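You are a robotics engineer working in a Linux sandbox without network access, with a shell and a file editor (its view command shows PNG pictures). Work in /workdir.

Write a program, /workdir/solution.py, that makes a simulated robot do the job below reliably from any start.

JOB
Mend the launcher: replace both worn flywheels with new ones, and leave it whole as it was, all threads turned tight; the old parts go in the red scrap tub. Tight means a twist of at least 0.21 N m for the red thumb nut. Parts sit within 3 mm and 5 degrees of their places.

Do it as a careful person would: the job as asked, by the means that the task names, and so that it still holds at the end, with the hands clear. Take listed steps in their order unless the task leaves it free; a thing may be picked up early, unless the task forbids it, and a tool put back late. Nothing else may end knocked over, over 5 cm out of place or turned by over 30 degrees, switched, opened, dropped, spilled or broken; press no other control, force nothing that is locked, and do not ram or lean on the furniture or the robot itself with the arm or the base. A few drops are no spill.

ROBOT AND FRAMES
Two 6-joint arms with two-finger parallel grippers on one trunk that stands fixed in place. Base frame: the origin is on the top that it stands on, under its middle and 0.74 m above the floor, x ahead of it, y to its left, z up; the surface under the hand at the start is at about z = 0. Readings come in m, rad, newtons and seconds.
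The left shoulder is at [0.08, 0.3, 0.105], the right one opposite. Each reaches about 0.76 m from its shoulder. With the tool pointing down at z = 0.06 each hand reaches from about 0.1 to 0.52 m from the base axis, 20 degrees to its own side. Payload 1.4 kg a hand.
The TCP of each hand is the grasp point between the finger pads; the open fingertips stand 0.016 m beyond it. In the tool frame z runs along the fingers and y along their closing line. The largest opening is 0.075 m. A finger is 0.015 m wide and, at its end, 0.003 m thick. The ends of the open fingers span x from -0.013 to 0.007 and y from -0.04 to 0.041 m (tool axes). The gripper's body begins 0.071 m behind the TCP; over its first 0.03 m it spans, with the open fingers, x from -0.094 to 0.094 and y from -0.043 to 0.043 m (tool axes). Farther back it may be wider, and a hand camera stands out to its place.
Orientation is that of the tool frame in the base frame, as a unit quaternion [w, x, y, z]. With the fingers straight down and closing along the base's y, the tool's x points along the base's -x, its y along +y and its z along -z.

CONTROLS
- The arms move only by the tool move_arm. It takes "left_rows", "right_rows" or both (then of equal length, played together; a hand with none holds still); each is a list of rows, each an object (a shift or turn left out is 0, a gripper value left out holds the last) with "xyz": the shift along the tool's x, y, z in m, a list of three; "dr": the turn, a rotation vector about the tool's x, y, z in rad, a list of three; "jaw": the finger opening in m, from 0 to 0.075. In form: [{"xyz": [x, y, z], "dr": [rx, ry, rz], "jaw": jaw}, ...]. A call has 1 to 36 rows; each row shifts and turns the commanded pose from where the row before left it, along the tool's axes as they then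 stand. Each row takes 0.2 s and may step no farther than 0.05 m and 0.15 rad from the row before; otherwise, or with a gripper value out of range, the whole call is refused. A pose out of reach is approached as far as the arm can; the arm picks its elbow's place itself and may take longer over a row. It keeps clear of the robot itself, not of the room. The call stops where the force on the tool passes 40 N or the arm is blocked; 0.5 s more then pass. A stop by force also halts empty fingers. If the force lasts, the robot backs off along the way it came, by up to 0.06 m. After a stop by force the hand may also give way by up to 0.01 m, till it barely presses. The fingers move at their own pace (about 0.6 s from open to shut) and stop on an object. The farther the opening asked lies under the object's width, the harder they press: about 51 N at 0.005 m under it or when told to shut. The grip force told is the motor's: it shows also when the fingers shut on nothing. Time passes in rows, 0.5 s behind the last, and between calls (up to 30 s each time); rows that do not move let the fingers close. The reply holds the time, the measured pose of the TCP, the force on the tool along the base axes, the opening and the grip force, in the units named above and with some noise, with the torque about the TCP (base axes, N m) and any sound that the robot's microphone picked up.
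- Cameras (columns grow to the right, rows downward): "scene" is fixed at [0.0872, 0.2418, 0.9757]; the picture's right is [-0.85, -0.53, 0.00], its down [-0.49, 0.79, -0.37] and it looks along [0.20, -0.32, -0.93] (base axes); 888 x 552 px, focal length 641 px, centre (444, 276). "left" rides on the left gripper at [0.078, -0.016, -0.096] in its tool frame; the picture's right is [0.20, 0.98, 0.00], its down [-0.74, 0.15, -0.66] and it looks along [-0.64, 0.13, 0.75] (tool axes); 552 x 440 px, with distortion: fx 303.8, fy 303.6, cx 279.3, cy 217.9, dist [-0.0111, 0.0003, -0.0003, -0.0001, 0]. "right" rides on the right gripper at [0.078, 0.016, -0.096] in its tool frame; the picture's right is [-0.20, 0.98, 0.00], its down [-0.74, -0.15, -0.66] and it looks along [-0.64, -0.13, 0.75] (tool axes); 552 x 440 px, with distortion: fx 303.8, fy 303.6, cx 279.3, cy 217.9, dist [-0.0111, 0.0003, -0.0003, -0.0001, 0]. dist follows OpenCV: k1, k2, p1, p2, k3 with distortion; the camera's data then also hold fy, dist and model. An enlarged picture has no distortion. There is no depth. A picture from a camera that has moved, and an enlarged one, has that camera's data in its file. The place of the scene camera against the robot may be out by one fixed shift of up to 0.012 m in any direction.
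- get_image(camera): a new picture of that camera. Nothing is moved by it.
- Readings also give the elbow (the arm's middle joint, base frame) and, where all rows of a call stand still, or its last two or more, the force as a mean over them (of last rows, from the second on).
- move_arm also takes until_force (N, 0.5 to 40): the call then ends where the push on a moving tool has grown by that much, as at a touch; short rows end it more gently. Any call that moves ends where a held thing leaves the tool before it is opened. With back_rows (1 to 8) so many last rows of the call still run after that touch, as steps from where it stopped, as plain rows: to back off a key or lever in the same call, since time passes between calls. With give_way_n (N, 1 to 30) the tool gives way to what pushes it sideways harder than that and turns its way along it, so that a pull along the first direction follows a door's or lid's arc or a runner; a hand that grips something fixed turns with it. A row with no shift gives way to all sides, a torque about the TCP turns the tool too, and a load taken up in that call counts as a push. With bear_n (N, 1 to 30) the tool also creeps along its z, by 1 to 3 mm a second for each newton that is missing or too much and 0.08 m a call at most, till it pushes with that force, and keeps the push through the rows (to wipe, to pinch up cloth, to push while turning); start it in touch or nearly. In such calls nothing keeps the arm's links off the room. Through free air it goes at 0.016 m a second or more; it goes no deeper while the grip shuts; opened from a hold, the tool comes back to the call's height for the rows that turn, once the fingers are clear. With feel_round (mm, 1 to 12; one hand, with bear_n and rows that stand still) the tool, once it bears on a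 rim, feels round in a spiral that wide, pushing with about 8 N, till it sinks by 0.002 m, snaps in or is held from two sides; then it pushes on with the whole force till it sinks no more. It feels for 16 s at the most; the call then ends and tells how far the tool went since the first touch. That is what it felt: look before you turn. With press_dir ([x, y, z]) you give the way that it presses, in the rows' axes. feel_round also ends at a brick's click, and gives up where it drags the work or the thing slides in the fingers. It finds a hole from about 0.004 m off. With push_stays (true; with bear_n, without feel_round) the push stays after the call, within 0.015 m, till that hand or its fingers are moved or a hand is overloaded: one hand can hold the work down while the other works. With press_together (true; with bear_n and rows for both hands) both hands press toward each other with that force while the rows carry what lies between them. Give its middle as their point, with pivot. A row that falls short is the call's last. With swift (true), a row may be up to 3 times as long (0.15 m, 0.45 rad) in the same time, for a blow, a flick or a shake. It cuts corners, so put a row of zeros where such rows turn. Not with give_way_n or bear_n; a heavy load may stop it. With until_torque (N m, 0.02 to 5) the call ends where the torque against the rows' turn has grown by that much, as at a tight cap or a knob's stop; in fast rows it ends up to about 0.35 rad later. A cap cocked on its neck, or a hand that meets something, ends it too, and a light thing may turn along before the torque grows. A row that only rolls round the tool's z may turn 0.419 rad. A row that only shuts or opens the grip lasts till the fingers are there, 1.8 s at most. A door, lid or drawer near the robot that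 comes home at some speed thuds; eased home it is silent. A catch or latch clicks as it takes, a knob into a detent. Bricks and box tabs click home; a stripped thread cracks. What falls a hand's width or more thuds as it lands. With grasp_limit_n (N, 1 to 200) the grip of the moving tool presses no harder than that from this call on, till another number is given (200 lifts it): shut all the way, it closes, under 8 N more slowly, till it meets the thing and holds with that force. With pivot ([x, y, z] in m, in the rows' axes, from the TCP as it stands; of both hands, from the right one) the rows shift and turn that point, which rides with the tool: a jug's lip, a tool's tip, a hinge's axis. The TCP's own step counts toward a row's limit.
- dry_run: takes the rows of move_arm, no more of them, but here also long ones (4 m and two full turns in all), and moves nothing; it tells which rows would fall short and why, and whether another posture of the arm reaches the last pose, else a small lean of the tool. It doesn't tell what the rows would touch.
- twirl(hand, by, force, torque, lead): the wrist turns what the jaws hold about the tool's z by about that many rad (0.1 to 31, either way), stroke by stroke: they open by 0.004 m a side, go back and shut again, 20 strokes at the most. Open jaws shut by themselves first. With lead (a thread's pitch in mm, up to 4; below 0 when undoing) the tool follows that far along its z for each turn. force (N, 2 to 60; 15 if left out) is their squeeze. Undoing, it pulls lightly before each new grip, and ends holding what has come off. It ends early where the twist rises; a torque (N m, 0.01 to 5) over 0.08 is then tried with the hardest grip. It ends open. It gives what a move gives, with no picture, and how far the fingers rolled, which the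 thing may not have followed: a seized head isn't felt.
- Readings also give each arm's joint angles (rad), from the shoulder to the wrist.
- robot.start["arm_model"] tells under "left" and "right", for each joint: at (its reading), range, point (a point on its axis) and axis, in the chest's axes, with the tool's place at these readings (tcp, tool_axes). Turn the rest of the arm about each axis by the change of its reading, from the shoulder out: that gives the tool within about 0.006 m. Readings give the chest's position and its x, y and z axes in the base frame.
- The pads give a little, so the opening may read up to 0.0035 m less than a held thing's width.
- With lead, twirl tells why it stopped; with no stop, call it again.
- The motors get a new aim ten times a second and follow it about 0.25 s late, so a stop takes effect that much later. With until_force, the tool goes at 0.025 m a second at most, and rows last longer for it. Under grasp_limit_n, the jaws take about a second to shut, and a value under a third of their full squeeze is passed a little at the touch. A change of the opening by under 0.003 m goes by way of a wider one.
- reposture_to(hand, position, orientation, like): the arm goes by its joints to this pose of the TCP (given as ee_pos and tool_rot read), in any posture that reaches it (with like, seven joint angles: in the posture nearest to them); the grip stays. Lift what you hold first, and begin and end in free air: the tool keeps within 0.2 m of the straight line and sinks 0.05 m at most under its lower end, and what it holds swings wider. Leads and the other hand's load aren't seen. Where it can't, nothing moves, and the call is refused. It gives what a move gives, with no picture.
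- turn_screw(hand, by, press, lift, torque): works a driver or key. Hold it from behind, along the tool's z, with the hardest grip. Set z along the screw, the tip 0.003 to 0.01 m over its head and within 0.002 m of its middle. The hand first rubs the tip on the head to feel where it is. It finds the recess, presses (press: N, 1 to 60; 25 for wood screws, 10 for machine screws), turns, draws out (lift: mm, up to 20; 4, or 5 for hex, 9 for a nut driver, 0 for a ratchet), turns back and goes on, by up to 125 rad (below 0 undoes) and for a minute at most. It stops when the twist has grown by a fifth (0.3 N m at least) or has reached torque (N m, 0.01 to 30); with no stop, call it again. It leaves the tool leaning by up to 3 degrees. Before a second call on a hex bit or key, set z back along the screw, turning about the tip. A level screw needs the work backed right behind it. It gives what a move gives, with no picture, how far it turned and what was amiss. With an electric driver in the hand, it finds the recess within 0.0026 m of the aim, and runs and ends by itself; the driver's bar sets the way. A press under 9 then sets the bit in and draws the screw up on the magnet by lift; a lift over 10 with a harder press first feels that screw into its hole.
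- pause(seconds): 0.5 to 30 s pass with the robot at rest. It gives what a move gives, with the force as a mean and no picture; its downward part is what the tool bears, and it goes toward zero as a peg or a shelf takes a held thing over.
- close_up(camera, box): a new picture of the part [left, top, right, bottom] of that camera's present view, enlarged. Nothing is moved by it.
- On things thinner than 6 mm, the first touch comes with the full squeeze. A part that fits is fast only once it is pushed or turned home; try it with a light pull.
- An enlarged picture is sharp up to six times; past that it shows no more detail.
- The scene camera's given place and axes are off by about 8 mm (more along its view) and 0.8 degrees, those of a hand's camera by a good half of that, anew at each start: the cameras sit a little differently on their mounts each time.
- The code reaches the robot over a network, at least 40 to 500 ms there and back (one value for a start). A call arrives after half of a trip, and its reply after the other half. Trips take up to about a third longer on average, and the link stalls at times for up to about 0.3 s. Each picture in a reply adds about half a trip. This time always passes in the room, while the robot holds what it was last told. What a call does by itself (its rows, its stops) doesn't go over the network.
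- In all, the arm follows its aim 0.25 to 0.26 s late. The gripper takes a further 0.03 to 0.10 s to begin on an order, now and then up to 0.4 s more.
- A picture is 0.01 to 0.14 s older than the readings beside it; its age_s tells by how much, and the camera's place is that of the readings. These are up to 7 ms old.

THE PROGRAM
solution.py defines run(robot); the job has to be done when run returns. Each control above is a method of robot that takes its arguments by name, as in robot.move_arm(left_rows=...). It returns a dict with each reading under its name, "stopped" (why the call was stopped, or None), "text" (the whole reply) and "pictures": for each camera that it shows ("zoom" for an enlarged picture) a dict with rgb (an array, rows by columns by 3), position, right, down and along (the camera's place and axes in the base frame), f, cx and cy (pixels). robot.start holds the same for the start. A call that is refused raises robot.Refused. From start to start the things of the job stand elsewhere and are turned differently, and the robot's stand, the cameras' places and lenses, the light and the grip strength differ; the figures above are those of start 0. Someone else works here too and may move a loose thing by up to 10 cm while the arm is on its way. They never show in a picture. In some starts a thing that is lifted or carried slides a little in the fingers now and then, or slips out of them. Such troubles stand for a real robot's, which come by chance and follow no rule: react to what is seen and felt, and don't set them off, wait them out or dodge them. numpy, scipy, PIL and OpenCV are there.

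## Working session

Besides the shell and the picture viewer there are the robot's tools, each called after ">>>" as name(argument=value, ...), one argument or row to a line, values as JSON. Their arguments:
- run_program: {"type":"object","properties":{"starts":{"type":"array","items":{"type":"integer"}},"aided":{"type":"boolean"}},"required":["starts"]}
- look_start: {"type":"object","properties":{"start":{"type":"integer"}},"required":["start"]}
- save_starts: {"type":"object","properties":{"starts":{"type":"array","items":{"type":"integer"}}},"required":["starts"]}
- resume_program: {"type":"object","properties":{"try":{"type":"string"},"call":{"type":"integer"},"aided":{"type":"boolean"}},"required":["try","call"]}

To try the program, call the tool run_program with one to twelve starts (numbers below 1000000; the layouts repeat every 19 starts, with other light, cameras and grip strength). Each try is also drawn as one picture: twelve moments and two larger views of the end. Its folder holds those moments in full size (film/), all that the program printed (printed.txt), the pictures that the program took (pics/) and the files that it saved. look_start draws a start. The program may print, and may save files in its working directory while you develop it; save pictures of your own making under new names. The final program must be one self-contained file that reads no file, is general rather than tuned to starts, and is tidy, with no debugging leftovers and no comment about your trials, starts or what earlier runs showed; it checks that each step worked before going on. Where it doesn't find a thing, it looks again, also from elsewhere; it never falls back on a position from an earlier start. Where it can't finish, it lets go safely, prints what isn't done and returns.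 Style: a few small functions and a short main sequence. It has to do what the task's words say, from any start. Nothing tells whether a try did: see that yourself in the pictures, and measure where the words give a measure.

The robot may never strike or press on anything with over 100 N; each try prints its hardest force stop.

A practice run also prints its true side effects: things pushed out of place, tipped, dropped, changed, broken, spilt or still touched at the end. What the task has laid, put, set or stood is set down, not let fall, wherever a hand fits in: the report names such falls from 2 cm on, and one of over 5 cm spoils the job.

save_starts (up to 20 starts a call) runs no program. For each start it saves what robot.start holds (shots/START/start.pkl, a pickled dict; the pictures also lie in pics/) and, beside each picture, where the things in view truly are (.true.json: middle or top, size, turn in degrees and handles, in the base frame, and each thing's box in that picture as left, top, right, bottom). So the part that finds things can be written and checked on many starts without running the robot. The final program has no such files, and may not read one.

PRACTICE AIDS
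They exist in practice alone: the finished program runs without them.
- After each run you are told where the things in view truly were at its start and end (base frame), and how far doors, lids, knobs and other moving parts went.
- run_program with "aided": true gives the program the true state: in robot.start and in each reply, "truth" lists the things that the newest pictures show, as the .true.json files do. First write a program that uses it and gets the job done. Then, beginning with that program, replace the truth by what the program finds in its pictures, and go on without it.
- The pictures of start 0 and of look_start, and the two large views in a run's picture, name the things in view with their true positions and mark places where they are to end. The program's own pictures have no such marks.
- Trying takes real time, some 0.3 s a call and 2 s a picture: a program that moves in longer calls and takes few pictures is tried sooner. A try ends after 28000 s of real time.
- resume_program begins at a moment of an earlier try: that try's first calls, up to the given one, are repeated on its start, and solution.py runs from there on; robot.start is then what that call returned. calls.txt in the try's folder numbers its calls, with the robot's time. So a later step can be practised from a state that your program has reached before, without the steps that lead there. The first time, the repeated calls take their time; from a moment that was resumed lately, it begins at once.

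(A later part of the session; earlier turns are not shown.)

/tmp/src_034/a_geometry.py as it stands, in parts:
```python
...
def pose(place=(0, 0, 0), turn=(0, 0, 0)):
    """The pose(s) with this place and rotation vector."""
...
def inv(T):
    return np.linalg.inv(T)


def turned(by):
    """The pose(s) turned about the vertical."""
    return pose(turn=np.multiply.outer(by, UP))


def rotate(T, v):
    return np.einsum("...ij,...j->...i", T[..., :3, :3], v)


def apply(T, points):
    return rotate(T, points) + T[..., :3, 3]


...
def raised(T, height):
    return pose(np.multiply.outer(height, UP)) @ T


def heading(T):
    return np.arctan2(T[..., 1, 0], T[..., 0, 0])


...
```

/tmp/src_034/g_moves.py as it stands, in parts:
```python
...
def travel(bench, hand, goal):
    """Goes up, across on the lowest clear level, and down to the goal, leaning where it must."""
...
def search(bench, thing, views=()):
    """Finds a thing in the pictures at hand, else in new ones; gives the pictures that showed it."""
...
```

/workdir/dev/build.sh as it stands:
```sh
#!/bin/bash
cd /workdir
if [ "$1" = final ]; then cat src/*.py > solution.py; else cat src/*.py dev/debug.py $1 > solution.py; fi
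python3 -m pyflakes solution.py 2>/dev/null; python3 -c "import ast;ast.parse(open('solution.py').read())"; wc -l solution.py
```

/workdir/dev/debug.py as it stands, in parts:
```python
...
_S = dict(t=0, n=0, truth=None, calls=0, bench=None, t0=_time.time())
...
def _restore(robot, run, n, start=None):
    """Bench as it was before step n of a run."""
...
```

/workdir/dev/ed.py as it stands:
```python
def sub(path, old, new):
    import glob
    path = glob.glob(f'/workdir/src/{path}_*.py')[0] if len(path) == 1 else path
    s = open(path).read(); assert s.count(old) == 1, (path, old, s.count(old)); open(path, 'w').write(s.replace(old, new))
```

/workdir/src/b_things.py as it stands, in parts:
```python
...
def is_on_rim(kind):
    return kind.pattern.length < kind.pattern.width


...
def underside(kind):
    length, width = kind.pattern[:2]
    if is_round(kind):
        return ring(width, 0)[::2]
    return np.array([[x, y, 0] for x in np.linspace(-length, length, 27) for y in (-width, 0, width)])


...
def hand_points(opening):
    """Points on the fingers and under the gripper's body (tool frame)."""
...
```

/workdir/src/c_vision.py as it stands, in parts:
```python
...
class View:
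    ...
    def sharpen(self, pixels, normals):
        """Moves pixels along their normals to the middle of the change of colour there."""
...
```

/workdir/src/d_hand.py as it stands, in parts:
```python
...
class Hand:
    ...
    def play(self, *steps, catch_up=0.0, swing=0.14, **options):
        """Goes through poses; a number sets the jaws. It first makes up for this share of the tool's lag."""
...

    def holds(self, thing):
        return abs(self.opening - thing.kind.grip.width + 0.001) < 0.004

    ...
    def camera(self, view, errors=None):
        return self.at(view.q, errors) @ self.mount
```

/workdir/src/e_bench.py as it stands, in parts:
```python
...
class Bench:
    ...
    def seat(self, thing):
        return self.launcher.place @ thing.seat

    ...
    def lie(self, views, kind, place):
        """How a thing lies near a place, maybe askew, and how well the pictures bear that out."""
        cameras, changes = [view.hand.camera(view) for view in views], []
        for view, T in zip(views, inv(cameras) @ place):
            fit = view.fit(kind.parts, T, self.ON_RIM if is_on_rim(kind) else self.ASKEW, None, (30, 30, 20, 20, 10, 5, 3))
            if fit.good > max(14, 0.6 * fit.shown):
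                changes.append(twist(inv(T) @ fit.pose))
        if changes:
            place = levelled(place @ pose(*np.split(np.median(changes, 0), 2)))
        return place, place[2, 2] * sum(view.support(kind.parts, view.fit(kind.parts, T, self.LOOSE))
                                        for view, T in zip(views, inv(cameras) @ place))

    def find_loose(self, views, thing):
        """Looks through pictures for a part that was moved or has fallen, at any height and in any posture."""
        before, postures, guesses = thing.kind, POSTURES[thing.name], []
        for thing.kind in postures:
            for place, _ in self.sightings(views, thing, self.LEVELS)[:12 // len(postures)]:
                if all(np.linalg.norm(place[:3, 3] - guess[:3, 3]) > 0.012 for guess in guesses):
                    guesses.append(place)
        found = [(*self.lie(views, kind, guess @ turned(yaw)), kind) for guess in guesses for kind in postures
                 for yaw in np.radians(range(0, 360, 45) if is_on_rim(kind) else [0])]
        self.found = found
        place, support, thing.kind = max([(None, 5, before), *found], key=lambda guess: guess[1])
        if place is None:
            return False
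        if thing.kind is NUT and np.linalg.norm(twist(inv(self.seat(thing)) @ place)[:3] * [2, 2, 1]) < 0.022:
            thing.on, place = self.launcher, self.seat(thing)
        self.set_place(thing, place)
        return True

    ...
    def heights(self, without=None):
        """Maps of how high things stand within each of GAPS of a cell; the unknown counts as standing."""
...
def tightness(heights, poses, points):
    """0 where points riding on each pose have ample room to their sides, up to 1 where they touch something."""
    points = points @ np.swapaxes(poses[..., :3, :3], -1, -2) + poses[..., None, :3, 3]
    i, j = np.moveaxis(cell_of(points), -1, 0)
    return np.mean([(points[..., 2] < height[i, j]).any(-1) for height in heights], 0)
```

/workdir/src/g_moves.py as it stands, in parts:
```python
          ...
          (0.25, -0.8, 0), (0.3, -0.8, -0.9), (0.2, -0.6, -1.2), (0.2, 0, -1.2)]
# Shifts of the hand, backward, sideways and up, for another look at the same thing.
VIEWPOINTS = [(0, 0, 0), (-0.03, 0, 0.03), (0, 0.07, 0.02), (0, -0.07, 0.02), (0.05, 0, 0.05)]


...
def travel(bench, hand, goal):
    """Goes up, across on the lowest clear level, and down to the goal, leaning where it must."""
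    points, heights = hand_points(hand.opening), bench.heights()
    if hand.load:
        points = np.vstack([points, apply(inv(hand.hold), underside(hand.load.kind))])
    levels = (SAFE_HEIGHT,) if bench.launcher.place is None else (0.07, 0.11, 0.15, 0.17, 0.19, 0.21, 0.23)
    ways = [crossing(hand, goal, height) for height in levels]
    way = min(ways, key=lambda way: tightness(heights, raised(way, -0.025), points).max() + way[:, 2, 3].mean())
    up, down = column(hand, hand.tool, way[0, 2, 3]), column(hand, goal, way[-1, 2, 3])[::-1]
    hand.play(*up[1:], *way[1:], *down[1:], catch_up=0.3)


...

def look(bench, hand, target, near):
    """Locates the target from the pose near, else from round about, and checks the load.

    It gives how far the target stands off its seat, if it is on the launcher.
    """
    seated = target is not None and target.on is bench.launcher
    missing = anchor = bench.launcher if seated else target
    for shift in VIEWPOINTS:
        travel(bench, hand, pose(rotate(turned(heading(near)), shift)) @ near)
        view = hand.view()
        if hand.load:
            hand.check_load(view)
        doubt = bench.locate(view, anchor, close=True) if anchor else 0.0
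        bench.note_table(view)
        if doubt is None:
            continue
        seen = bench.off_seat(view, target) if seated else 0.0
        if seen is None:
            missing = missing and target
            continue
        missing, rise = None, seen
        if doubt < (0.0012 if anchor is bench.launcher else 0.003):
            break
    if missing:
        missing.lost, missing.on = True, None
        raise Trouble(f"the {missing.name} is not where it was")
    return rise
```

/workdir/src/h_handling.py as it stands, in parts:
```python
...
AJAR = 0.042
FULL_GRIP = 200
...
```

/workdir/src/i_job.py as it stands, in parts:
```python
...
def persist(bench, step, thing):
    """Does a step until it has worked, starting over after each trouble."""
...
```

```bash
cd /workdir; cat src/h_*.py src/i_*.py; cat exp/tip.py dev/debug.py
```

```text
# ---------------------------------------------------------------- thumb nuts

TIGHT = 0.35  # N m read beyond the wrist's friction; leaves room for the reading's error
AJAR = 0.042
FULL_GRIP = 200
SLIPPING_GRIP = 30  # lets the nut slip in the fingers long before its thread could strip


class Spanner:
    """A hand at a nut on its stud. It keeps count of how many turns the nut stands off its seat."""

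    def __init__(self, bench, hand, nut, hold, rise):
        self.hand, self.nut, self.hold, self.turns = hand, nut, hold, rise / PITCH
        cost = awkwardness(bench.heights(nut), hand, NUT, hold, seat_spots(bench, nut))[0]
        self.low, self.high = ROLLS[list(widest_arc(cost))]
        if self.high - self.low < 0.4:
            raise Trouble("there is no room to turn the thumb nut")

    def poses(self, rolls, turns):
        return raised(tools(self.hand, NUT, self.hold, self.nut.place, rolls), np.clip(PITCH * turns, 0, THREAD))

    @property
    def roll(self):
        return twist(self.hand.tool @ inv(self.poses([0], 0)[0]))[5]

    def stroke(self, to, squeeze=None, **options):
        """Rolls about the stud, with the nut gripped or, given no squeeze, with the jaws ajar."""
        hand, start = self.hand, self.roll
        rolls = np.linspace(start, to, int(abs(to - start) * (1 + 4 * tilt_of(self.hold)) / 0.42) + 2)[1:]
        gain = 1 / (2 * np.pi) if squeeze else 0.0
        way = self.poses(rolls, self.turns + gain * (rolls - start))
        try:
            hand.play(0 if squeeze else AJAR, *way, swing=0.44, swift=True, grasp_limit_n=squeeze or FULL_GRIP, **options)
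        finally:
            self.turns += gain * (self.roll - start)
        if squeeze and not hand.holds(self.nut):
            raise Trouble("the thumb nut is not between the fingers")
        return way[-1]

    def unscrew(self):
        """Turns the nut off its thread; ends holding it, and gives the tool's pose."""
        if self.turns > 4:  # a nut that has only just caught binds unless it is first turned in a little
            self.stroke(self.high)
            self.stroke(self.low, SLIPPING_GRIP)
        while self.turns < 10:
            top = self.stroke(self.high, FULL_GRIP)
            if PITCH * self.turns > THREAD + 0.0003:
                height = self.hand.tool[2, 3]
                self.hand.play(raised(top, 0.008), raised(top, 0.008))
                if self.hand.tool[2, 3] - height > 0.0035:
                    return top
                self.hand.play(top)
            self.stroke(self.low)
        raise Trouble("the thumb nut does not come off")

    def turn_tight(self):
        """Turns the nut on in small steps with the full grip; tells whether it came to stand up to TIGHT."""
        rolls = np.arange(min(self.high, (self.low + self.high) / 2 + 0.45), self.low, -0.06)[:13]
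        self.stroke(rolls[0])
        self.hand.play(*self.poses(rolls[1:3], self.turns))
        friction = self.hand.steady_twist()
        for T in self.poses(rolls[3:], self.turns):
            self.hand.play(0, T, grasp_limit_n=FULL_GRIP)
            if self.hand.steady_twist() - friction > TIGHT and self.hand.holds(self.nut):
                return True
        return False

    def screw(self):
        """Runs the nut down its stud and turns it tight."""
        checks = 0
        while self.turns > -4 and checks < 5:
            self.stroke(self.high)
            try:
                self.stroke(self.low, SLIPPING_GRIP, until_torque=0.2)
                seated = self.turns < -2
            except Stopped:
                seated = True
            if seated and self.turn_tight():
                return
            checks += seated
        raise Trouble("the thumb nut does not get tight")


# ---------------------------------------------------------------- taking and putting

def approach(bench, hand, thing, hold):
    """Looks at a thing and brings the fingers round it; gives the tool's pose and the thing's rise off its seat."""
    choice = costs(bench.heights(thing), hand, thing.kind, hold, thing.place[None]).argmin()
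    planned = tools(hand, thing.kind, hold, thing.place)[choice]
    hand.play(OPEN)
    rise = look(bench, hand, thing, raised(planned, 0.05))
    grip, rise = tools(hand, thing.kind, hold, thing.place)[choice], rise * (rise > 0.002)
    if apart(planned, grip) > 0.012 or abs(twist(inv(planned) @ grip)[5]) > 0.1:
        raise Trouble(f"the {thing.name} has moved")
    hand.play(thing.kind.grip.width + 0.018)
    come_down(bench, hand, raised(grip, rise + 0.022), 0.003)
    seen = thing.place
    if thing.on is None and (not bench.locate(hand.view(), thing) or apart(seen, thing.place) > 0.005):
        raise Trouble(f"the {thing.name} is still moving")
    hand.settle(raised(grip, rise), 0.001)
    if thing.on is bench.launcher:
        bench.launcher_pushed()
    return raised(grip, rise), rise


def pick(bench, hand, thing, hold):
    """Takes a thing from the table or off the launcher."""
    grip, rise = approach(bench, hand, thing, hold)
    clearance = thing.kind.grip.entry - rise if is_seat(thing.place) else 0.015
    if thing.on is bench.launcher and thing.kind is NUT:
        grip, clearance = Spanner(bench, hand, thing, hold, rise).unscrew(), NUT.grip.entry - THREAD
    else:
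        hand.play(0, grasp_limit_n=FULL_GRIP)
        if not hand.holds(thing):
            raise Trouble(f"the fingers missed the {thing.name}")
    hand.play(*column(hand, grip, grip[2, 3] + clearance + 0.022)[1:])
    if hand.holds(thing) and hand.tool[2, 3] < grip[2, 3] + clearance:
        hand.play(grip)
        raise Trouble(f"the {thing.name} is caught")
    hand.load, hand.hold, thing.place, thing.on = thing, hold, None, None
    if not hand.holds(thing):
        raise Trouble(f"the {thing.name} did not come along")


def aim(bench, hand, spots, landmark, height):
    """Takes the load over the best spot and looks from there; gives the tool's final pose."""
    thing = hand.load
    cost = costs(bench.heights(), hand, thing.kind, hand.hold, spots) + 2 * apart(spots, hand.tool)[:, None]
    if not len(spots) or cost.min() == np.inf:
        raise Trouble(f"the {thing.name} cannot be put down as it is held")
    best, choice = np.unravel_index(cost.argmin(), cost.shape)
    spot, before = spots[best], landmark and landmark.place
    planned = tools(hand, thing.kind, hand.hold, spot)[choice]
    look(bench, hand, landmark, raised(planned, height))
    if landmark:
        spot = landmark.place @ inv(before) @ spot
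    elif tightness(bench.heights(), spot, underside(thing.kind)) > 0.6:
        raise Trouble(f"something lies where the {thing.name} was to go")
    goal = tools(hand, thing.kind, hand.hold, spot)[choice]
    if apart(planned, goal) > 0.02 or hand.slack(goal) < -0.04:
        raise Trouble(f"the place for the {thing.name} has shifted")
    return goal


def withdraw(hand, T, opening):
    """Eases off to T, opens the fingers and lifts them clear."""
    hand.play(T, opening)
    hand.play(*column(hand, T, T[2, 3] + 0.04)[1:], OPEN)


def let_go(bench, hand, goal, on=None):
    """Leaves the load where it has come to rest over the goal, and looks at it; gives its rise off its seat."""
    thing, hand.load, rest = hand.load, None, raised(goal, -hand.miss(goal)[2])
    thing.on = on
    bench.set_place(thing, on.place @ thing.seat if on else upright(rest @ inv(hand.hold)))
    withdraw(hand, rest, thing.kind.grip.width + 0.009)
    return look(bench, hand, thing, raised(goal, 0.055))


def set_down(bench, hand, spots, landmark=None):
    """Sets the load down on the table or in the tub."""
    goal = aim(bench, hand, spots, landmark, 0.06)
    come_down(bench, hand, raised(goal, 0.04 if landmark else 0.02), 0.002)
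    hand.play(*raised(goal, np.array([0.012, 0.006, 0.002, -0.002, -0.006, -0.006])))
    if hand.miss(goal)[2] < -0.012:
        raise Trouble(f"something is under the {hand.load.name}")
    let_go(bench, hand, goal)


def started(bench, hand):
    """Whether all of the load has sunk below the top of its shaft or studs."""
    thing = hand.load
    if thing.kind is GUARD:
        hand.check_load(hand.view())
    highest = apply(inv(bench.seat(thing)) @ hand.tool @ inv(hand.hold), underside(thing.kind))[:, 2].max()
    return thing.kind.grip.entry - highest > (0.005 if thing.kind is NUT else 0.007)


def slide_on(bench, hand):
    """Gets the load started on its shaft or studs, aiming ever farther round; gives the tool's pose at the seat."""
    thing, entry = hand.load, hand.load.kind.grip.entry
    pace = np.array([0.0018, 0.0007, 0] if thing.kind is GUARD else [0.0011, 0.0011, 0])
    for k in range(12):
        goal = aim(bench, hand, seat_spots(bench, thing), bench.launcher, entry + 0.02)
        goal = pose(rotate(bench.launcher.place, pace * np.sqrt(k) * turned(2.4 * k)[:3, 0])) @ goal
        come_down(bench, hand, raised(goal, entry + 0.004), 0.0006)
        bench.launcher_pushed()
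        for depths in ((0.0, 0.004, 0.008, 0.012, 0.012), (0.016, 0.02, 0.02)):
            hand.play(*raised(goal, entry - np.array(depths)))
            if started(bench, hand):
                return goal
        hand.play(raised(goal, entry + 0.02))
    raise Trouble(f"the {thing.name} does not go on")


def mount(bench, hand):
    """Puts a flywheel or the guard home on the launcher, or a nut on the start of its thread."""
    thing, goal = hand.load, slide_on(bench, hand)
    if thing.kind is GUARD:
        hand.play(*raised(goal, np.array([0.006, 0.001, -0.004, -0.004])))
    if thing.kind is NEW:
        for push in (-0.012, -0.002, 0.007, 0.014, 0.021):
            hand.play(raised(goal, -push))
            if "snap" in hand.text:
                break
    if let_go(bench, hand, goal, bench.launcher) > 0.0025 + THREAD * (thing.kind is NUT):
        raise Trouble(f"the {thing.name} does not sit right")


# ---------------------------------------------------------------- the job

def make_safe(bench, hand):
    """After a trouble: sets down what the hand still holds, and gets the fingers clear."""
    thing = hand.load
    for _ in range(3):
        if hand.load and hand.holds(thing):
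            with suppress(Trouble):
                spots = table_spots(bench, thing)
                set_down(bench, hand, spots[apart(spots, hand.tool) > 0.1])
    if hand.load and hand.holds(thing):
        with suppress(Trouble):
            hand.play(*column(hand, hand.tool, 0.012), until_force=15)
    if hand.load:
        below = upright(hand.tool @ inv(hand.hold))
        hand.load, thing.place, thing.lost = None, raised(below, -below[2, 3]), True
    hand.sent = None
    withdraw(hand, hand.tool, min(OPEN, hand.opening + 0.012))


def get_ready(bench, thing, spots=None, needed=None):
    """Plans a step, and takes the other hand out of the way."""
    hand, hold, stops = plan(bench, thing, spots, needed)
    park(bench, bench.hands[hand is bench.hands[0]])
    bench.busy = hand
    return hand, hold, stops


def turn_up(bench, thing):
    """Gives a thing that lies over a quarter turn toward upright: taken tilted back, set down tilted forward."""
    hand, hold, stops = get_ready(bench, thing, needed=hold_on(thing.kind, STEEPEST - np.pi / 2))
    pick(bench, hand, thing, hold)
    if stops is None:
        postures = POSTURES[thing.name]
        kind = postures[[kind is thing.kind for kind in postures].index(True) - 1]
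        hand.hold = (np.eye(4) if kind.lying is None else kind.lying) @ inv(thing.kind.lying) @ hold
        thing.kind = kind
    set_down(bench, hand, table_spots(bench, thing) if stops is None else stops)
    thing.lost = True


def set_aside(bench, thing):
    hand, hold, _ = get_ready(bench, thing, table_spots(bench, thing))
    pick(bench, hand, thing, hold)
    set_down(bench, hand, table_spots(bench, thing))
    return True


def scrap(bench, wheel):
    spots = tub_spots(bench, wheel)
    hand, hold, stops = get_ready(bench, wheel, spots)
    pick(bench, hand, wheel, hold)
    set_down(bench, hand, *((spots, bench.tub) if stops is None else (stops,)))
    inside = inv(bench.tub.place) @ wheel.place
    if (abs(inside[:2, 3]) < (0.06, 0.03)).all():
        wheel.on, wheel.seat = bench.tub, inside
    return wheel.on is bench.tub


def fit_on(bench, thing):
    hand, hold, stops = get_ready(bench, thing, seat_spots(bench, thing))
    pick(bench, hand, thing, hold)
    if stops is None:
        mount(bench, hand)
    else:
        set_down(bench, hand, stops)
    return thing.on is bench.launcher


def tighten(bench, nut):
    if nut.on is not bench.launcher and not fit_on(bench, nut):
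        return False
    hand, hold, _ = get_ready(bench, nut)
    grip, rise = approach(bench, hand, nut, hold)
    Spanner(bench, hand, nut, hold, rise).screw()
    withdraw(hand, hand.tool, AJAR)
    if look(bench, hand, nut, raised(grip, 0.05 - rise)) > 0.002:
        raise Trouble("the thumb nut is not down on the guard")
    return True


def persist(bench, step, thing):
    """Does a step until it has worked, starting over after each trouble."""
    for _ in range(10):
        bench.busy = None
        try:
            for wanted in (bench.launcher, bench.tub, thing):
                if wanted.lost:
                    search(bench, wanted)
            if thing.kind.lying is not None:
                turn_up(bench, thing)
            elif step(bench, thing):
                return
        except Trouble as trouble:
            print(f"Trying again: {trouble}.")
            if bench.busy:
                with suppress(Trouble):
                    make_safe(bench, bench.busy)
            else:
                thing.lost = thing.on is None
    raise GiveUp(f"every attempt with the {thing.name} failed")


def get_bearings(bench, launcher):
    """Finds the launcher, calibrates both hands on it, then finds the rest and the free table."""
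    views = search(bench, launcher)
    for view in views:
        bench.locate(view, launcher)
        bench.note_table(view)
    for hand in bench.hands:
        calibrate(bench, hand)
    for thing in (bench.tub, *bench.new):
        search(bench, thing, views)
    bench.bare[:] = False
    for view in views:
        bench.note_table(view)
    for new, worn in zip(*(sorted(wheels, key=lambda wheel: wheel.place[1, 3]) for wheels in (bench.new, bench.worn))):
        new.seat = worn.seat
    return True


def run(robot):
    bench = Bench(robot)
    to_do = [(get_bearings, bench.launcher)]
    to_do += [(set_aside, thing) for thing in (*bench.nuts, bench.guard)]
    to_do += [(scrap, wheel) for wheel in bench.worn]
    to_do += [(fit_on, thing) for thing in (*bench.new, bench.guard)]
    to_do += [(tighten, nut) for nut in bench.nuts]
    try:
        while to_do:
            persist(bench, *to_do[0])
            del to_do[0]
        print("The launcher is mended.")
    except (GiveUp, robot.Refused) as reason:
        print(f"Stopping: {reason}. Not done:",
              ", ".join(f"{step.__name__.replace('_', ' ')} ({thing.name})" for step, thing in to_do))
    for hand in bench.hands:
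        with suppress(Trouble, robot.Refused):
            if hand.load:
                make_safe(bench, hand)
            park(bench, hand)
def _tip(bench, thing, quarters):
    """Practice only: lays an upright thing over, and then forgets about it."""
    P = POSTURES[thing.name]; up = P[0]
    if up is NUT: thing.kind = P[2]; thing.place = raised(thing.place, 0.004)
    else: thing.kind = laid(up, pose(0.02 * UP, [0, np.pi, 0]), up.pattern, 0.011); P.append(thing.kind)
    for k in range(quarters):
        for _ in range(3):
            kind = thing.kind
            try: turn_up(bench, thing)
            except Trouble as e:
                note('!! tip trouble', e)
                with suppress(Trouble): make_safe(bench, bench.busy)
            thing.lost = False
            if thing.kind is not kind: break
    if up is not NUT: P.pop()
    bench.busy.robot.get_image(camera=bench.busy.side)
    note('!! TIPPED', quarters, _truth(thing.name)); thing.kind = up; thing.lost = True
def _done(bench, thing):
    note('!! RIGHTED', _truth(thing.name)); return True
def _run(robot):
    bench = Bench(robot); persist(bench, get_bearings, bench.launcher)
    L = [t for t in robot.start['truth'] if t['name'] == 'launcher base'][0]; case = {-89: 'A', -104: 'B', -58: 'C', -65: 'A', -73: 'B', -108: 'C'}.get(int(L['yaw']), 'A')
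    note('!! CASE', case)
    if case == 'A':
        nut = bench.nuts[0]; persist(bench, set_aside, nut); _tip(bench, nut, 2); persist(bench, _done, nut)
    if case == 'B':
        for wheel in bench.new: _tip(bench, wheel, 1); persist(bench, _done, wheel)
    if case == 'C':
        nut = bench.nuts[1]; persist(bench, set_aside, nut); _tip(bench, nut, 1); persist(bench, _done, nut)


# ======== dev logging
import pickle as _pk, time as _time, functools as _ft
np.set_printoptions(precision=2, suppress=True, linewidth=220)
_S = dict(t=0, n=0, truth=None, calls=0, bench=None, t0=_time.time())
def note(*a):
    with open('notes.txt', 'a') as f: print(f"[{_S['calls']} {_S['t']:.0f}]", *a, file=f)
class _Robot:
    def __init__(s, r): s._r = r; s.start = r.start; s.Refused = r.Refused
    def __getattr__(s, k):
        f = getattr(s._r, k)
        def g(*a, **kw):
            r = f(*a, **kw); _S['calls'] += 1; _S['t'] = r.get('t', _S['t']); _S['truth'] = r.get('truth', _S['truth']); _S['last'] = r
            extra = [l for l in r['text'].split('\n') if not l.startswith(('left_', 'right_', 'chest', 't:', 'stops so far', 'left joints', 'right joints'))]
            if k != 'get_image' and (extra or r['stopped']): note('      reply', r['stopped'], ' | '.join(extra)[:260])
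            return r
        return g
def _truth(*names):
    return ' '.join(f"<{t['name'][:5]} {np.array(t.get('centre', t.get('top'))) * 1000} {t['yaw']} {t.get('tilt')}>" for t in _S['truth'] or [] if any(n in t['name'] for n in names))
def _changes():
    now = {f"<{t['name'].replace('red ', '')[:5]} {' '.join(str(round(v * 1000)) for v in t.get('centre', t.get('top')))} y{t['yaw']:.0f} t{t.get('tilt')}>" for t in _S['truth'] or []}
    new = now - _S.setdefault('seen', set()); _S['seen'] |= now
    return ' '.join(sorted(new))
def _draw(view, T, parts, tag):
    im = view.image.astype(np.uint8); hidden = view.hidden.copy()
    for p in parts:
        e, u, n = view.outline(apply(T, p.points), hidden); view.cover(hidden, apply(T, p.points)); ok = np.zeros(len(u), bool)
        if p.inside and len(u):
            w, ok = view.borders(p, u, n, 3); ok &= np.linalg.norm(w - u, axis=1) < 1.2
        for a, o in zip(u, ok): cv2.circle(im, tuple(np.rint(a * 16).astype(int).tolist()), 10, ((0, 255, 255) if o else (255, 255, 0)) if p.inside else (0, 0, 255), -1, cv2.LINE_AA, 4)
    cv2.imwrite(f"fit_{getattr(view, 'call', 0):04d}_{tag}.jpg", im[:340, :, ::-1])
def _wrap(owner, name, after=None, before=None):
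    f = getattr(owner, name) if owner else globals()[name]
    @_ft.wraps(f)
    def g(*a, **k):
        pre = before(*a, **k) if before else None
        r = f(*a, **k)
        if after: after(r, pre, *a, **k)
        return r
    setattr(owner, name, g) if owner else globals().__setitem__(name, g)
def _mm(T): return T[:3, 3] * 1000
def _fit(r, pre, view, *a, **k): _S['fits'] = _S.get('fits', []) + [f'{r.good}/{r.shown}']
_wrap(View, 'fit', _fit)
def _fits():
    f = _S.get('fits', []); _S['fits'] = []; return ','.join(f)
def _view(r, pre, hand, shot=None):
    r.call = _S['calls'] if shot is None else shot[0].get('call', 0)
_wrap(Hand, 'view', _view)
def _shoot(r, pre, hand):
    r[0]['call'] = _S['calls']
    with open('shots.pkl', 'ab') as f: _pk.dump(dict(call=_S['calls'], side=hand.side, shot=r, errors=hand.errors.copy(), mount=hand.mount, wood=hand.wood, hold=hand.hold, load=hand.load and hand.load.name, truth=_S['truth']), f)
_wrap(Hand, 'shoot', _shoot)
def _loc(r, pre, bench, view, thing, **k):
    fits = _fits()
    if r is None and view.call != _S['calls']: return
    P = inv(view.hand.camera(view)) @ thing.place; e = adjoint(view.hand.mount @ pre) @ twist(inv(pre) @ P)
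    d = _mm(thing.place) - _mm(view.hand.camera(view) @ pre)
    note(f"    locate {thing.name} {view.hand.side[0]}{view.call} {fits} sd={r and round(r * 1000, 1)} at {_mm(thing.place)} yaw {np.degrees(heading(thing.place)):.1f} d={d}" + (f" e={e[:3] * 1000} {np.degrees(e[3:])}" if thing.kind is LAUNCHER else ''))
    _draw(view, P, bench.parts(thing), thing.name.split()[0] + ('' if r else '_no'))
_wrap(Bench, 'locate', _loc, lambda bench, view, thing, **k: (_fits(), bench.expected(view, thing)[0])[1])
def _cl(r, pre, hand, view):
    old, hidden = pre; d = twist(inv(old) @ hand.hold); c = _mm(inv(hand.hold)) - _mm(inv(old))
    note(f"    load {hand.load.name} {_fits()} shift {c} turn {np.degrees(-d[3:])}")
    keep, view.hidden = view.hidden, hidden; _draw(view, inv(hand.hold @ hand.mount), hand.load.kind.parts, 'held'); view.hidden = keep
_wrap(Hand, 'check_load', _cl, lambda hand, view: (_fits(), (hand.hold, view.hidden.copy()))[1])
_wrap(Bench, 'off_seat', lambda r, pre, b, v, t: note(f"    off_seat {t.name} {_fits()} {r and round(r * 1000, 1)}"))
def _play(r, pre, hand, *steps, **k):
    P = [s for s in steps if not np.isscalar(s)]; m = hand.miss(P[-1]) if P else np.zeros(6); L = _S['last']
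    note(f"      {hand.side[0]} {len(steps)} at {_mm(hand.tool).round(1)} miss {(m[:3] * 1000).round(1)} {np.degrees(m[3:]).round(1)} f {np.array(L[hand.side + '_contact_force'])} m {hand.twist} w {hand.opening * 1000:.1f} g {L[hand.side + '_grip_force']}")
_wrap(Hand, 'play', _play)
_wrap(Hand, 'steady_twist', lambda r, pre, h: note('    twist', round(r, 3), 'first', pre, 'last', h.twist, _truth('nut')), lambda h: h.twist)
for _n in ('unscrew', 'screw', 'turn_tight'):
    _wrap(Spanner, _n, (lambda n: lambda r, pre, s: note(f"  {n} done {r if n == 'turn_tight' else ''} turns {s.turns:.1f}", _changes()))(_n), (lambda n: lambda s: note(f"  {n} turns {s.turns:.1f} arc {s.low:.1f} {s.high:.1f}", _changes()))(_n))
_wrap(None, 'plan', lambda r, pre, b, t, *a: note(f"  plan {t.name} at {_mm(t.place)} {r[0].side} tilt {tilt_of(r[1]):.1f} relay {r[2] is not None}"))
for _n in ('pick', 'turn_up', 'set_down', 'mount', 'slide_on', 'calibrate', 'survey', 'make_safe', 'let_go'):
    _wrap(None, _n, (lambda n: lambda r, pre, *a, **k: note(f"  {n} done", _changes()))(_n), (lambda n: lambda *a, **k: note(f"  {n}"))(_n))
def _dump(bench, step, thing):
    note(f"MOVE {_S['n']} {step.__name__} {thing.name}  real {_time.time() - _S['t0']:.0f}")
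    st = dict(state=bench.state, doubt=bench.doubt, bare=bench.bare, hands=[(h.mount, h.wood) for h in bench.hands], calls=_S['calls'],
              things=[(t.place, t.seat, t.lost, t.on and bench.things.index(t.on)) for t in bench.things], new=[bench.things.index(t) for t in bench.new])
    _pk.dump(st, open(f"state_{_S['n']:02d}.pkl", 'wb')); _S['n'] += 1
_wrap(None, 'persist', None, _dump)
_wrap(None, 'started', lambda r, pre, b, h: note('    started', r, (apply(inv(b.launcher.place @ h.load.seat) @ h.tool @ inv(h.hold), underside(h.load.kind))[:, 2].max() * 1000 - h.load.kind.grip.entry * 1000).round(1)))
def print(*a, _p=print, **k):
    if 'file' not in k: note('!!', *a)
    _p(*a, **k)
_run = run
def run(robot):
    import traceback
    try: _run(_Robot(robot))
    except Exception:
        note(traceback.format_exc()); print(traceback.format_exc()[-500:])
    note('END real', round(_time.time() - _S['t0']))
def _restore(robot, run, n, start=None):
    """Bench as it was before step n of a run."""
    s0 = _pk.load(open(f'/workdir/shots/{start if start is not None else int(run.split("start")[1]) % 19}/start.pkl', 'rb'))
    now = dict(robot.start); robot.start = s0
    bench = Bench(robot); st = _pk.load(open(f'/workdir/runs/{run}/state_{n:02d}.pkl', 'rb'))
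    bench.state[:], bench.doubt, bench.bare = st['state'], st['doubt'], st['bare']
    for h, (m, w) in zip(bench.hands, st['hands']): h.mount, h.wood = m, w
    for t, (p, s, l, o) in zip(bench.things, st['things']): t.place, t.seat, t.lost, t.on = p, s, l, (bench.things[o] if o else None)
    r = robot.pause(seconds=0.5)
    for h in bench.hands: h.take(r)
    return bench
def _rel(bench, hand):
    """True and believed offset of the load from its seat, in the tool's heading frame (mm), and yaw."""
    t = hand.load; tr = _S['truth'] or []; est = inv(bench.launcher.place @ t.seat) @ hand.tool @ inv(hand.hold)
    est_xy = rotate(turned(heading(bench.launcher.place) - heading(hand.tool)), est[:3, 3]) * 1000
    L = [x for x in tr if x['name'] == 'launcher base']; here = (hand.tool @ inv(hand.hold))[:3, 3]
    M = [x for x in tr if x['name'].endswith(t.name) and np.linalg.norm(np.array(x['centre']) - here) < 0.03]
    if not L or not M: return f'est {est_xy}'
    yaw = np.radians(L[0]['yaw']); yaw += np.pi * (np.cos(yaw - heading(bench.launcher.place)) < 0)
    seat = pose(np.array(L[0]['centre']) * [1, 1, 0], yaw * UP) @ t.seat
    d = rotate(turned(-heading(hand.tool)), np.array(M[0]['centre']) - seat[:3, 3] - UP * {'thumb nut': 0.007, 'guard': 0.004}.get(t.name, 0.01)) * 1000
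    return f"{t.name[:3]} {hand.side[0]} tilt {tilt_of(hand.hold):.1f} true {d[0]:.1f} {d[1]:.1f} {d[2]:.1f} est {est_xy[0]:.1f} {est_xy[1]:.1f} {est_xy[2]:.1f} lean {M[0].get('tilt')} dyaw {(M[0]['yaw'] - L[0]['yaw'] + 90) % 180 - 90 if t.kind is GUARD else 0}"
_wrap(None, 'come_down', lambda r, pre, b, h, T, w: note('    REL', _rel(b, h)) if w < 0.0008 else None)
def _post(k): return [x is k for x in POSTURES[k.name]].index(True)
_wrap(Bench, 'find_loose', lambda r, pre, b, v, t: (_fits(), note('!! FIND', t.name, r, 'posture', _post(t.kind), {k: max([round(f[1]) for f in getattr(b, 'found', []) if _post(f[2]) == k], default=None) for k in range(len(POSTURES[t.name]))}, _mm(t.place).round(), round(np.degrees(heading(t.place))), round(np.degrees(np.arccos(min(1, t.place[2, 2])))), t.on and t.on.name)))
```

```bash
cd /workdir; grep -n '!!' runs/037_start62/notes.txt | cut -c1-220; grep -n 'force' runs/037_start62/notes.txt | head
```

```text
58:[57 132] !! CASE A
128:[112 291] !! tip trouble the right hand does not get to its place
216:[176 447] !! tip trouble the left hand was stopped (stopped in row 12 (left hand): the force on the tool passed its limit at 40 N (the readings are from after the stop); the commanded pose is now the measured one)
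221:[179 450] !! TIPPED 2 <red t [224. 187. 115.] -89.0 0> <red t [ 174. -127.    7.] -46.0 180>
248:[220 528] !! FIND thumb nut True posture 2 {0: 31, 1: 10, 2: 77} [ 171. -136.   -9.] -85 0 None
300:[279 678] !! FIND thumb nut True posture 1 {0: 1, 1: 50, 2: 0} [ 168. -128.   -2.] -33 0 None
352:[338 822] !! FIND thumb nut True posture 1 {0: 4, 1: 27, 2: 0} [ 171. -124.   -2.] 167 0 None
404:[397 970] !! FIND thumb nut True posture 0 {0: 44, 1: 15, 2: 1} [ 169. -123.   -2.] 0 0 None
405:[397 970] !! RIGHTED <red t [224. 187. 115.] -89.0 0> <red t [ 171. -124.    7.] 3.0 0>
215:[176 447]       reply stopped in row 12 (left hand): the force on the tool passed its limit at 40 N (the readings are from after the stop); the commanded pose is now the measured one stopped in row 12 (left hand): the force on the tool passed its limit at 40 N (the readings are from after the stop); the commanded pose is now the measured one
216:[176 447] !! tip trouble the left hand was stopped (stopped in row 12 (left hand): the force on the tool passed its limit at 40 N (the readings are from after the stop); the commanded pose is now the measured one)
```

```bash
cd /workdir; grep -n '!!\|MOVE' runs/037_start64/notes.txt | cut -c1-260; tail -5 runs/037_start64/calls.txt; ls runs/037_start64 | head -30
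```

```text
1:[0 0] MOVE 0 get_bearings launcher  real 0
59:[56 125] !! CASE B
86:[74 161] !! TIPPED 1 <new f [386. -27.  10.] 179.0 0> <new f [273. 275.  26.] 31.0 90>
87:[74 161] MOVE 1 _done new flywheel  real 176
113:[115 235] !! FIND new flywheel True posture 1 {0: 0, 1: 204} [269. 277.  -4.] -58 0 None
165:[173 365] !! FIND new flywheel True posture 0 {0: 319, 1: 4} [272. 279.  -2.] 0 0 None
166:[173 365] !! RIGHTED 
193:[192 431] !! TIPPED 1 
194:[192 431] MOVE 2 _done new flywheel  real 478
220:[233 507] !! FIND new flywheel True posture 1 {0: 0, 1: 267} [398. 146.  -2.] 90 0 None
272:[291 642] !! FIND new flywheel True posture 0 {0: 377, 1: 1} [396. 152.  -2.] 0 0 None
273:[291 642] !! RIGHTED <new f [400. 153.  10.] -134.0 180> <new f [277. 278.  10.] -13.0 180>
287 632.9 s move_arm
288 633.3 s get_image
289 635.9 s move_arm
290 636.2 s get_image
291 641.5 s move_arm
calls.txt
film
film.png
fit_0013_launcher.jpg
fit_0015_launcher.jpg
fit_0015_new.jpg
fit_0017_launcher.jpg
fit_0019_launcher.jpg
fit_0021_launcher.jpg
fit_0033_launcher.jpg
fit_0035_launcher.jpg
fit_0037_launcher.jpg
fit_0037_new.jpg
fit_0039_launcher.jpg
fit_0041_scrap.jpg
fit_0044_launcher.jpg
fit_0046_launcher.jpg
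fit_0048_launcher.jpg
fit_0051_launcher.jpg
fit_0053_launcher.jpg
fit_0055_launcher.jpg
fit_0059_new.jpg
fit_0062_new.jpg
fit_0067_held.jpg
fit_0073_new.jpg
fit_0118_new.jpg
fit_0121_new.jpg
fit_0126_held.jpg
fit_0132_new.jpg
fit_0176_new.jpg
```

```bash
cd /workdir; sed -n 196,220p runs/037_start62/notes.txt | cut -c1-260; ls runs/037_start62/pics | tail -30 | head -5; ls runs/037_start62/pics | grep '^01[67]\|^1[67]'
```

```text
[160 415]     locate thumb nut l160 25/39,27/39 sd=1.5 at [ 167.47 -135.54    1.39] yaw 165.9 d=[-0.07 -0.42  0.05]
[161 418]       l 5 at [ 162.1 -133.4   25.5] miss [-0.6 -0.2 -1.3] [-0.  -0.1  0.1] f [-0.3 -0.1  0.8] m 0.02 w 47.8 g 0.2
[162 419]       l 1 at [ 161.6 -133.5   25.1] miss [0. 0. 0.] [0. 0. 0.] f [-0.1  2.   1.3] m -0.05 w 28.1 g 50.3
[163 420]       l 2 at [ 161.8 -132.1   54.7] miss [-0.3 -1.5  6.5] [-0.9  0.2  0.3] f [ 0.5  0.6 -1.4] m 0.0 w 28.1 g 50.3
[163 420]   pick done <thumb 170 -132 43 y76 t90>
[163 420]   set_down
[164 427]       l 28 at [ 161.5 -121.    78.5] miss [ 1.7 -0.1 -3.3] [ 0.1 -0.1  0.6] f [ 0.5  0.2 -1.1] m -0.02 w 28.1 g 50.5
[165 427]     load thumb nut 15/29 shift [0. 0. 0.] turn [-0.  0. -0.]
[166 430]       l 5 at [ 163.4 -121.5   36. ] miss [-0.2  0.3 -0.8] [-0.  0.  0.] f [-0.6  0.2  0.6] m 0.0 w 28.1 g 49.7
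[167 432]       l 6 at [ 164.7 -124.7   16.4] miss [-1.5  3.6 -7.1] [ 1.   0.2 -0.2] f [-0.3  1.5  3. ] m 0.02 w 28.1 g 50.1
[167 432]   let_go
[168 434]       l 2 at [ 164.6 -123.8   16.7] miss [-1.4  2.7 -0.4] [ 0.7  0.5 -0.2] f [0.3 1.2 0. ] m -0.02 w 38.9 g 0.2
[169 435]       l 3 at [ 164.  -118.7   50.2] miss [-0.8 -2.5  6.2] [-0.9  0.1 -0.1] f [ 0.8  1.8 -2.2] m -0.04 w 75.0 g 0.0
[170 437]       l 5 at [ 163.4 -121.1   72.6] miss [-0.2  0.  -2.4] [ 0.1 -0.  -0. ] f [-0.6 -1.3  1. ] m -0.04 w 75.0 g 0.0
[171 437]     locate thumb nut l171 37/53,35/53 sd=3.1 at [ 170.68 -128.7    -1.13] yaw -29.5 d=[ 0.68 -3.7  -2.28]
[172 440]       l 4 at [ 189.5 -135.5  102.1] miss [-0.2 -0.5 -1.9] [ 0.3  0.1 -0.2] f [-0.2 -1.6  2.2] m -0.01 w 75.0 g 0.0
[173 440]     locate thumb nut l173 0/0 sd=None at [ 170.68 -128.7    -1.13] yaw -29.5 d=[0. 0. 0.]
[174 443]       l 5 at [ 131.4 -182.3   91.6] miss [-2.8  0.4 -1.4] [ 0.3 -0.3 -0.1] f [-1.4 -1.3  2.5] m -0.03 w 75.0 g 0.0
[175 443]     locate thumb nut l175 35/56,36/57 sd=3.1 at [ 171.07 -128.14   -1.4 ] yaw -29.2 d=[ 0.39  0.57 -0.27]
[176 447]       reply stopped in row 12 (left hand): the force on the tool passed its limit at 40 N (the readings are from after the stop); the commanded pose is now the measured one stopped in row 12 (left hand): the force on the tool passed its limit at 40 N
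[176 447] !! tip trouble the left hand was stopped (stopped in row 12 (left hand): the force on the tool passed its limit at 40 N (the readings are from after the stop); the commanded pose is now the measured one)
[176 447]   make_safe
[177 448]       l 2 at [195.5 -60.1 135.1] miss [ 0.5  0.2 -0. ] [ 0.1 -0.   0.1] f [-0.2  1.1  0.3] m -0.03 w 75.0 g 0.1
[178 450]       l 3 at [195.7 -60.5 170.9] miss [0.3 0.6 4.1] [-0.4  0.   0.1] f [ 0.5  0.8 -1.6] m 0.02 w 75.0 g 0.0
[178 450]   make_safe done <thumb 174 -127 7 y-46 t180>
413_left.json
413_left.png
415_left.json
415_left.png
417_left.json
016_left.json
016_left.png
164_left.json
164_left.png
169_right.json
169_right.png
172_right.json
172_right.png
177_right.json
177_right.png
```

```bash
cd /workdir; cp -r src /tmp/src_037; cat dev/ed.py; cat > /tmp/e.py <<'EOF'
exec(open('/workdir/dev/ed.py').read())
sub('g', '''# Shifts of the hand, backward, sideways and up, for another look at the same thing.
VIEWPOINTS = [(0, 0, 0), (-0.03, 0, 0.03), (0, 0.07, 0.02), (0, -0.07, 0.02), (0.05, 0, 0.05)]
''', '''# Shifts of the hand, backward, sideways and up, for another look at the same thing.
VIEWPOINTS = [(-0.03, 0, 0.03), (0, 0.07, 0.02), (0, -0.07, 0.02), (0.05, 0, 0.05)]
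''')
sub('g', '''    points, heights = hand_points(hand.opening), bench.heights()
    if hand.load:
        points = np.vstack([points, apply(inv(hand.hold), underside(hand.load.kind))])
''', '''    points, heights = hand.points(), bench.heights()
''')
sub('d', '''    def holds(self, thing):
''', '''    def points(self):
        """Points on the hand and under its load (tool frame)."""
        load = [apply(inv(self.hold), underside(self.load.kind))] if self.load else []
        return np.vstack([hand_points(self.opening), *load])

    def holds(self, thing):
''')
sub('g', '''def look(bench, hand, target, near):''', '''def viewpoints(bench, hand, near):
    """The pose near, then others round about it, as high up as it takes to have room."""
    yield near
    for shift in VIEWPOINTS:
        options = raised(pose(rotate(turned(heading(near)), shift)) @ near, np.arange(0, 0.15, 0.02))
        yield options[tightness(bench.heights(), raised(options, -0.015), hand.points()).argmin()]


def look(bench, hand, target, near):''')
sub('g', '''    for shift in VIEWPOINTS:
        travel(bench, hand, pose(rotate(turned(heading(near)), shift)) @ near)
        view = hand.view()
''', '''    for viewpoint in viewpoints(bench, hand, near):
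        travel(bench, hand, viewpoint)
        view = hand.view()
''')
sub('e', '''        self.found = found
''', '')
EOF
python3 /tmp/e.py; awk 'length>120 {print FILENAME": "FNR": "length": "$0}' src/*.py; grep -n "found" dev/w2.py
```

```text
def sub(path, old, new):
    import glob
    path = glob.glob(f'/workdir/src/{path}_*.py')[0] if len(path) == 1 else path
    s = open(path).read(); assert s.count(old) == 1, (path, old, s.count(old)); open(path, 'w').write(s.replace(old, new))
src/a_geometry.py: 152: 121:         bend = (np.sum(span ** 2, -1) - upper @ upper - fore @ fore) / (2 * np.linalg.norm(upper) * np.linalg.norm(fore))
src/b_things.py: 11: 121: # Width between the pads, height of their touch, its distance beyond the TCP, and the way from the pin's top to the seat.
src/c_vision.py: 123: 121:         best = (score + 0.1 * (inner[:, 3:3 + n] + outer[:, 5:5 + n]) - 0.3 * abs(offsets[4:-4]) / (reach + 3)).argmax(1)
src/c_vision.py: 195: 121:             pixels, found = self.sharpen(pixels + offsets[steps.argmax(1), None] * normals, normals), steps.max(1) > 0.15
src/d_hand.py: 38: 121:         self.opening, self.twist, self.text = reply[self.side + "_width"], reply[self.side + "_moment"][2], reply["text"]
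src/e_bench.py: 155: 123:             fit = view.fit(kind.parts, T, self.ON_RIM if is_on_rim(kind) else self.ASKEW, None, (30, 30, 20, 20, 10, 5, 3))
src/g_moves.py: 23: 122:     way[:, :2, 3] += (np.maximum(straight, min(r0, r1, 0.22)) - radius)[:, None] * np.c_[np.cos(azimuth), np.sin(azimuth)]
src/h_handling.py: 35: 122:             hand.play(0 if squeeze else AJAR, *way, swing=0.44, swift=True, grasp_limit_n=squeeze or FULL_GRIP, **options)
19:            best={k:max([round(f[1]) for f in B.found if post(f[2])==k],default=None) for k in range(len(POSTURES[th.name]))} if hasattr(B,'found') else ''
```

```bash
cd /workdir; cat > /tmp/e.py <<'EOF'
exec(open('/workdir/dev/ed.py').read())
sub('a', '''        bend = (np.sum(span ** 2, -1) - upper @ upper - fore @ fore) / (2 * np.linalg.norm(upper) * np.linalg.norm(fore))
''', '''        a, b = np.linalg.norm([upper, fore], axis=1)
        bend = (np.sum(span ** 2, -1) - a * a - b * b) / (2 * a * b)
''')
sub('b', '''# Width between the pads, height of their touch, its distance beyond the TCP, and the way from the pin's top to the seat.
''', '''# Width between the pads, height of their touch, its distance beyond the TCP, and the way from pin's top to seat.
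''')
sub('c', '''        best = (score + 0.1 * (inner[:, 3:3 + n] + outer[:, 5:5 + n]) - 0.3 * abs(offsets[4:-4]) / (reach + 3)).argmax(1)
''', '''        farness = abs(offsets[4:-4]) / (reach + 3)
        best = (score + 0.1 * (inner[:, 3:3 + n] + outer[:, 5:5 + n]) - 0.3 * farness).argmax(1)
''')
sub('c', '''            pixels, found = self.sharpen(pixels + offsets[steps.argmax(1), None] * normals, normals), steps.max(1) > 0.15
''', '''            pixels = self.sharpen(pixels + offsets[steps.argmax(1), None] * normals, normals)
            found = steps.max(1) > 0.15
''')
sub('d', '''        self.opening, self.twist, self.text = reply[self.side + "_width"], reply[self.side + "_moment"][2], reply["text"]
''', '''        self.opening, self.twist = reply[self.side + "_width"], reply[self.side + "_moment"][2]
        self.text = reply["text"]
''')
sub('e', '''        cameras, changes = [view.hand.camera(view) for view in views], []
        for view, T in zip(views, inv(cameras) @ place):
            fit = view.fit(kind.parts, T, self.ON_RIM if is_on_rim(kind) else self.ASKEW, None, (30, 30, 20, 20, 10, 5, 3))
''', '''        cameras, changes = [view.hand.camera(view) for view in views], []
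        doubt = self.ON_RIM if is_on_rim(kind) else self.ASKEW
        for view, T in zip(views, inv(cameras) @ place):
            fit = view.fit(kind.parts, T, doubt, reaches=(30, 30, 20, 20, 10, 5, 3))
''')
sub('g', '''    way[:, :2, 3] += (np.maximum(straight, min(r0, r1, 0.22)) - radius)[:, None] * np.c_[np.cos(azimuth), np.sin(azimuth)]
''', '''    outward = np.maximum(straight, min(r0, r1, 0.22)) - radius
    way[:, :2, 3] += outward[:, None] * np.c_[np.cos(azimuth), np.sin(azimuth)]
''')
sub('h', '''            hand.play(0 if squeeze else AJAR, *way, swing=0.44, swift=True, grasp_limit_n=squeeze or FULL_GRIP, **options)
''', '''            hand.play(0 if squeeze else AJAR, *way, swing=0.44, swift=True, grasp_limit_n=squeeze or FULL_GRIP,
                      **options)
''')
EOF
python3 /tmp/e.py; awk 'length>120 {print FILENAME": "FNR": "length": "$0}' src/*.py
cat > exp/flip.py <<'EOF'
def _run(robot):
    bench = _restore(robot, '037_start64', 2)
    for w in bench.new: w.lost = True
    to_do = [(set_aside, thing) for thing in (*bench.nuts, bench.guard)]
    to_do += [(scrap, wheel) for wheel in bench.worn]
    to_do += [(fit_on, thing) for thing in (*bench.new, bench.guard)]
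    to_do += [(tighten, nut) for nut in bench.nuts]
    for w in bench.new: search(bench, w, _S.get('views', ()))
    for s in to_do: persist(bench, *s)
EOF
dev/build.sh exp/flip.py; cat dev/w2.py; cat dev/p1.py | head -40
```

```text
1624 solution.py
import os
exec(open('/workdir/dev/v6.py').read().split("if __name__")[0])
import re
def post(k): return [x is k for x in POSTURES[k.name]].index(True)
for run in sys.argv[1:]:
    L=open(f'/workdir/runs/{run}/notes.txt').read().split('\n');S=shots(run);n=0;drop=None
    for l in L:
        m=re.search(r'MOVE (\d+)',l)
        if m:n=int(m[1])
        if 'DROP' in l: drop=l
        if 'FIND' in l and drop:
            c0,c1=int(drop[1:].split()[0]),int(l[1:].split()[0]);B=load(run,n)
            th=([None]+B.nuts+[B.guard]+B.worn+B.new+[B.guard]+B.nuts)[n]
            p=np.array(re.search(r'from \[(.*?)\]',drop)[1].split(),float)/1000
            th.on=None;th.place=pose(p*[1,1,0]);th.lost=True
            if (th.kind is GUARD) != (os.environ.get('G')=='1'): drop=None; continue
            V=[B.hands[s['side']=='right'].view(s['shot']) for c,s in S.items() if c0<c<=c1];t0=time.time()
            r=B.find(V,th);t1=time.time()-t0
            best={k:max([round(f[1]) for f in B.found if post(f[2])==k],default=None) for k in range(len(POSTURES[th.name]))} if hasattr(B,'found') else ''
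            pl=''
            if os.environ.get('P'):
                try: pl=plan(B,th,table_spots(B,th))[0].side if r else ''
                except Trouble as e: pl='NO GRIP'
            tr=[re.sub(r'[\s.]+',' ',t) for t in re.findall(r'<(.*?)>',drop)[1:]]
            print(run[9:],th.name,r,post(th.kind),best,(th.place[:3,3]*1000).round(),round(np.degrees(heading(th.place))),round(tilt(th.place)),th.on and 'ON',pl,'|',tr,round(t1),flush=True);drop=None
exec(open('/workdir/dev/base.py').read())
LAY={0:((0.213,0.09,-98),(0.403,-0.105),(0.414,0.004),(0.332,-0.245)),1:((0.406,0.108,-98),(0.276,0.355),(0.379,0.312),(0.332,-0.145)),2:((0.288,-0.002,-133),(0.223,0.22),(0.341,0.22),(0.332,-0.245)),
3:((0.382,-0.302,-82),(0.196,-0.118),(0.424,-0.047),(0.332,-0.545)),4:((0.226,0.075,-87),(0.364,-0.034),(0.361,0.072),(0.282,-0.195)),5:((0.227,0.077,-89),(0.395,-0.013),(0.368,0.216),(0.332,-0.145)),
6:((0.291,0.057,-99),(0.382,0.289),(0.427,0.113),(0.332,-0.145)),7:((0.235,-0.004,-104),(0.386,-0.027),(0.31,0.218),(0.332,-0.245)),8:((0.226,0.064,-80),(0.396,0.155),(0.259,0.369),(0.332,-0.145)),
9:((0.262,0.085,-58),(0.425,0.238),(0.437,0.358),(0.332,-0.145)),10:((0.227,-0.011,-108),(0.414,-0.063),(0.203,0.217),(0.332,-0.245)),11:((0.373,0.072,-73),(0.283,0.308),(0.449,0.279),(0.332,-0.145)),
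12:((0.3,-0.076,-31),(0.158,0.156),(0.401,0.118),(0.332,-0.345)),13:((0.337,0.088,-65),(0.262,0.382),(0.319,0.297),(0.332,-0.145)),14:((0.276,0.068,-68),(0.44,0.016),(0.3,0.3),(0.332,-0.245)),
15:((0.268,0.047,-75),(0.276,0.253),(0.431,0.193),(0.332,-0.245)),16:((0.247,0.086,-72),(0.412,0.009),(0.249,0.29),(0.332,-0.145)),17:((0.383,0.064,-94),(0.452,0.342),(0.243,0.06),(0.332,-0.145)),18:((0.263,0.056,-124),(0.045,0.152),(0.18,0.312),(0.282,-0.195))}
def mk(s):
    B=Bench(Fake(s));L,a,b,t=LAY[s]
    B.set_place(B.launcher,pose([L[0],L[1],0],np.radians(L[2])*UP));B.set_place(B.tub,pose([*t,0]))
    for w,p in zip(B.new,sorted([a,b],key=lambda p:-p[1])): B.set_place(w,pose([*p,0]))
    B.bare[:]=(CELLS[...,0]>0)&(CELLS[...,0]<0.51);return B
if __name__=='__main__':
  for s in map(int,sys.argv[1:]):
    B=mk(s);out=[];t0=time.time()
    for th,goal in [(t,table_spots) for t in B.nuts+[B.guard]]+[(t,tub_spots) for t in B.worn]+[(t,seat_spots) for t in B.new+[B.guard]+B.nuts]:
        txt=th.name[0]
        for k in range(3):
            try: H,hold,stops=plan(B,th,goal and goal(B,th))
            except Trouble as e: txt+=' FAIL';break
            hs=B.heights(th);c0=costs(hs,H,th.kind,hold,th.place[None]).min()
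            sp=stops if stops is not None else (goal or table_spots)(B,th)
            c=costs(hs,H,th.kind,hold,sp).min(1)+2*apart(sp,th.place)
            txt+=f"{H.side[0].upper()}{tilt_of(hold)*10:.0f}({c0-2*tilt_of(hold):.1f},{c.min()-2*tilt_of(hold):.1f})"
            th.on=B.launcher if (goal is seat_spots and stops is None) else None;B.set_place(th,sp[c.argmin()])
            if stops is None:break
        out.append(txt)
    print(s,*out,round(time.time()-t0))
```

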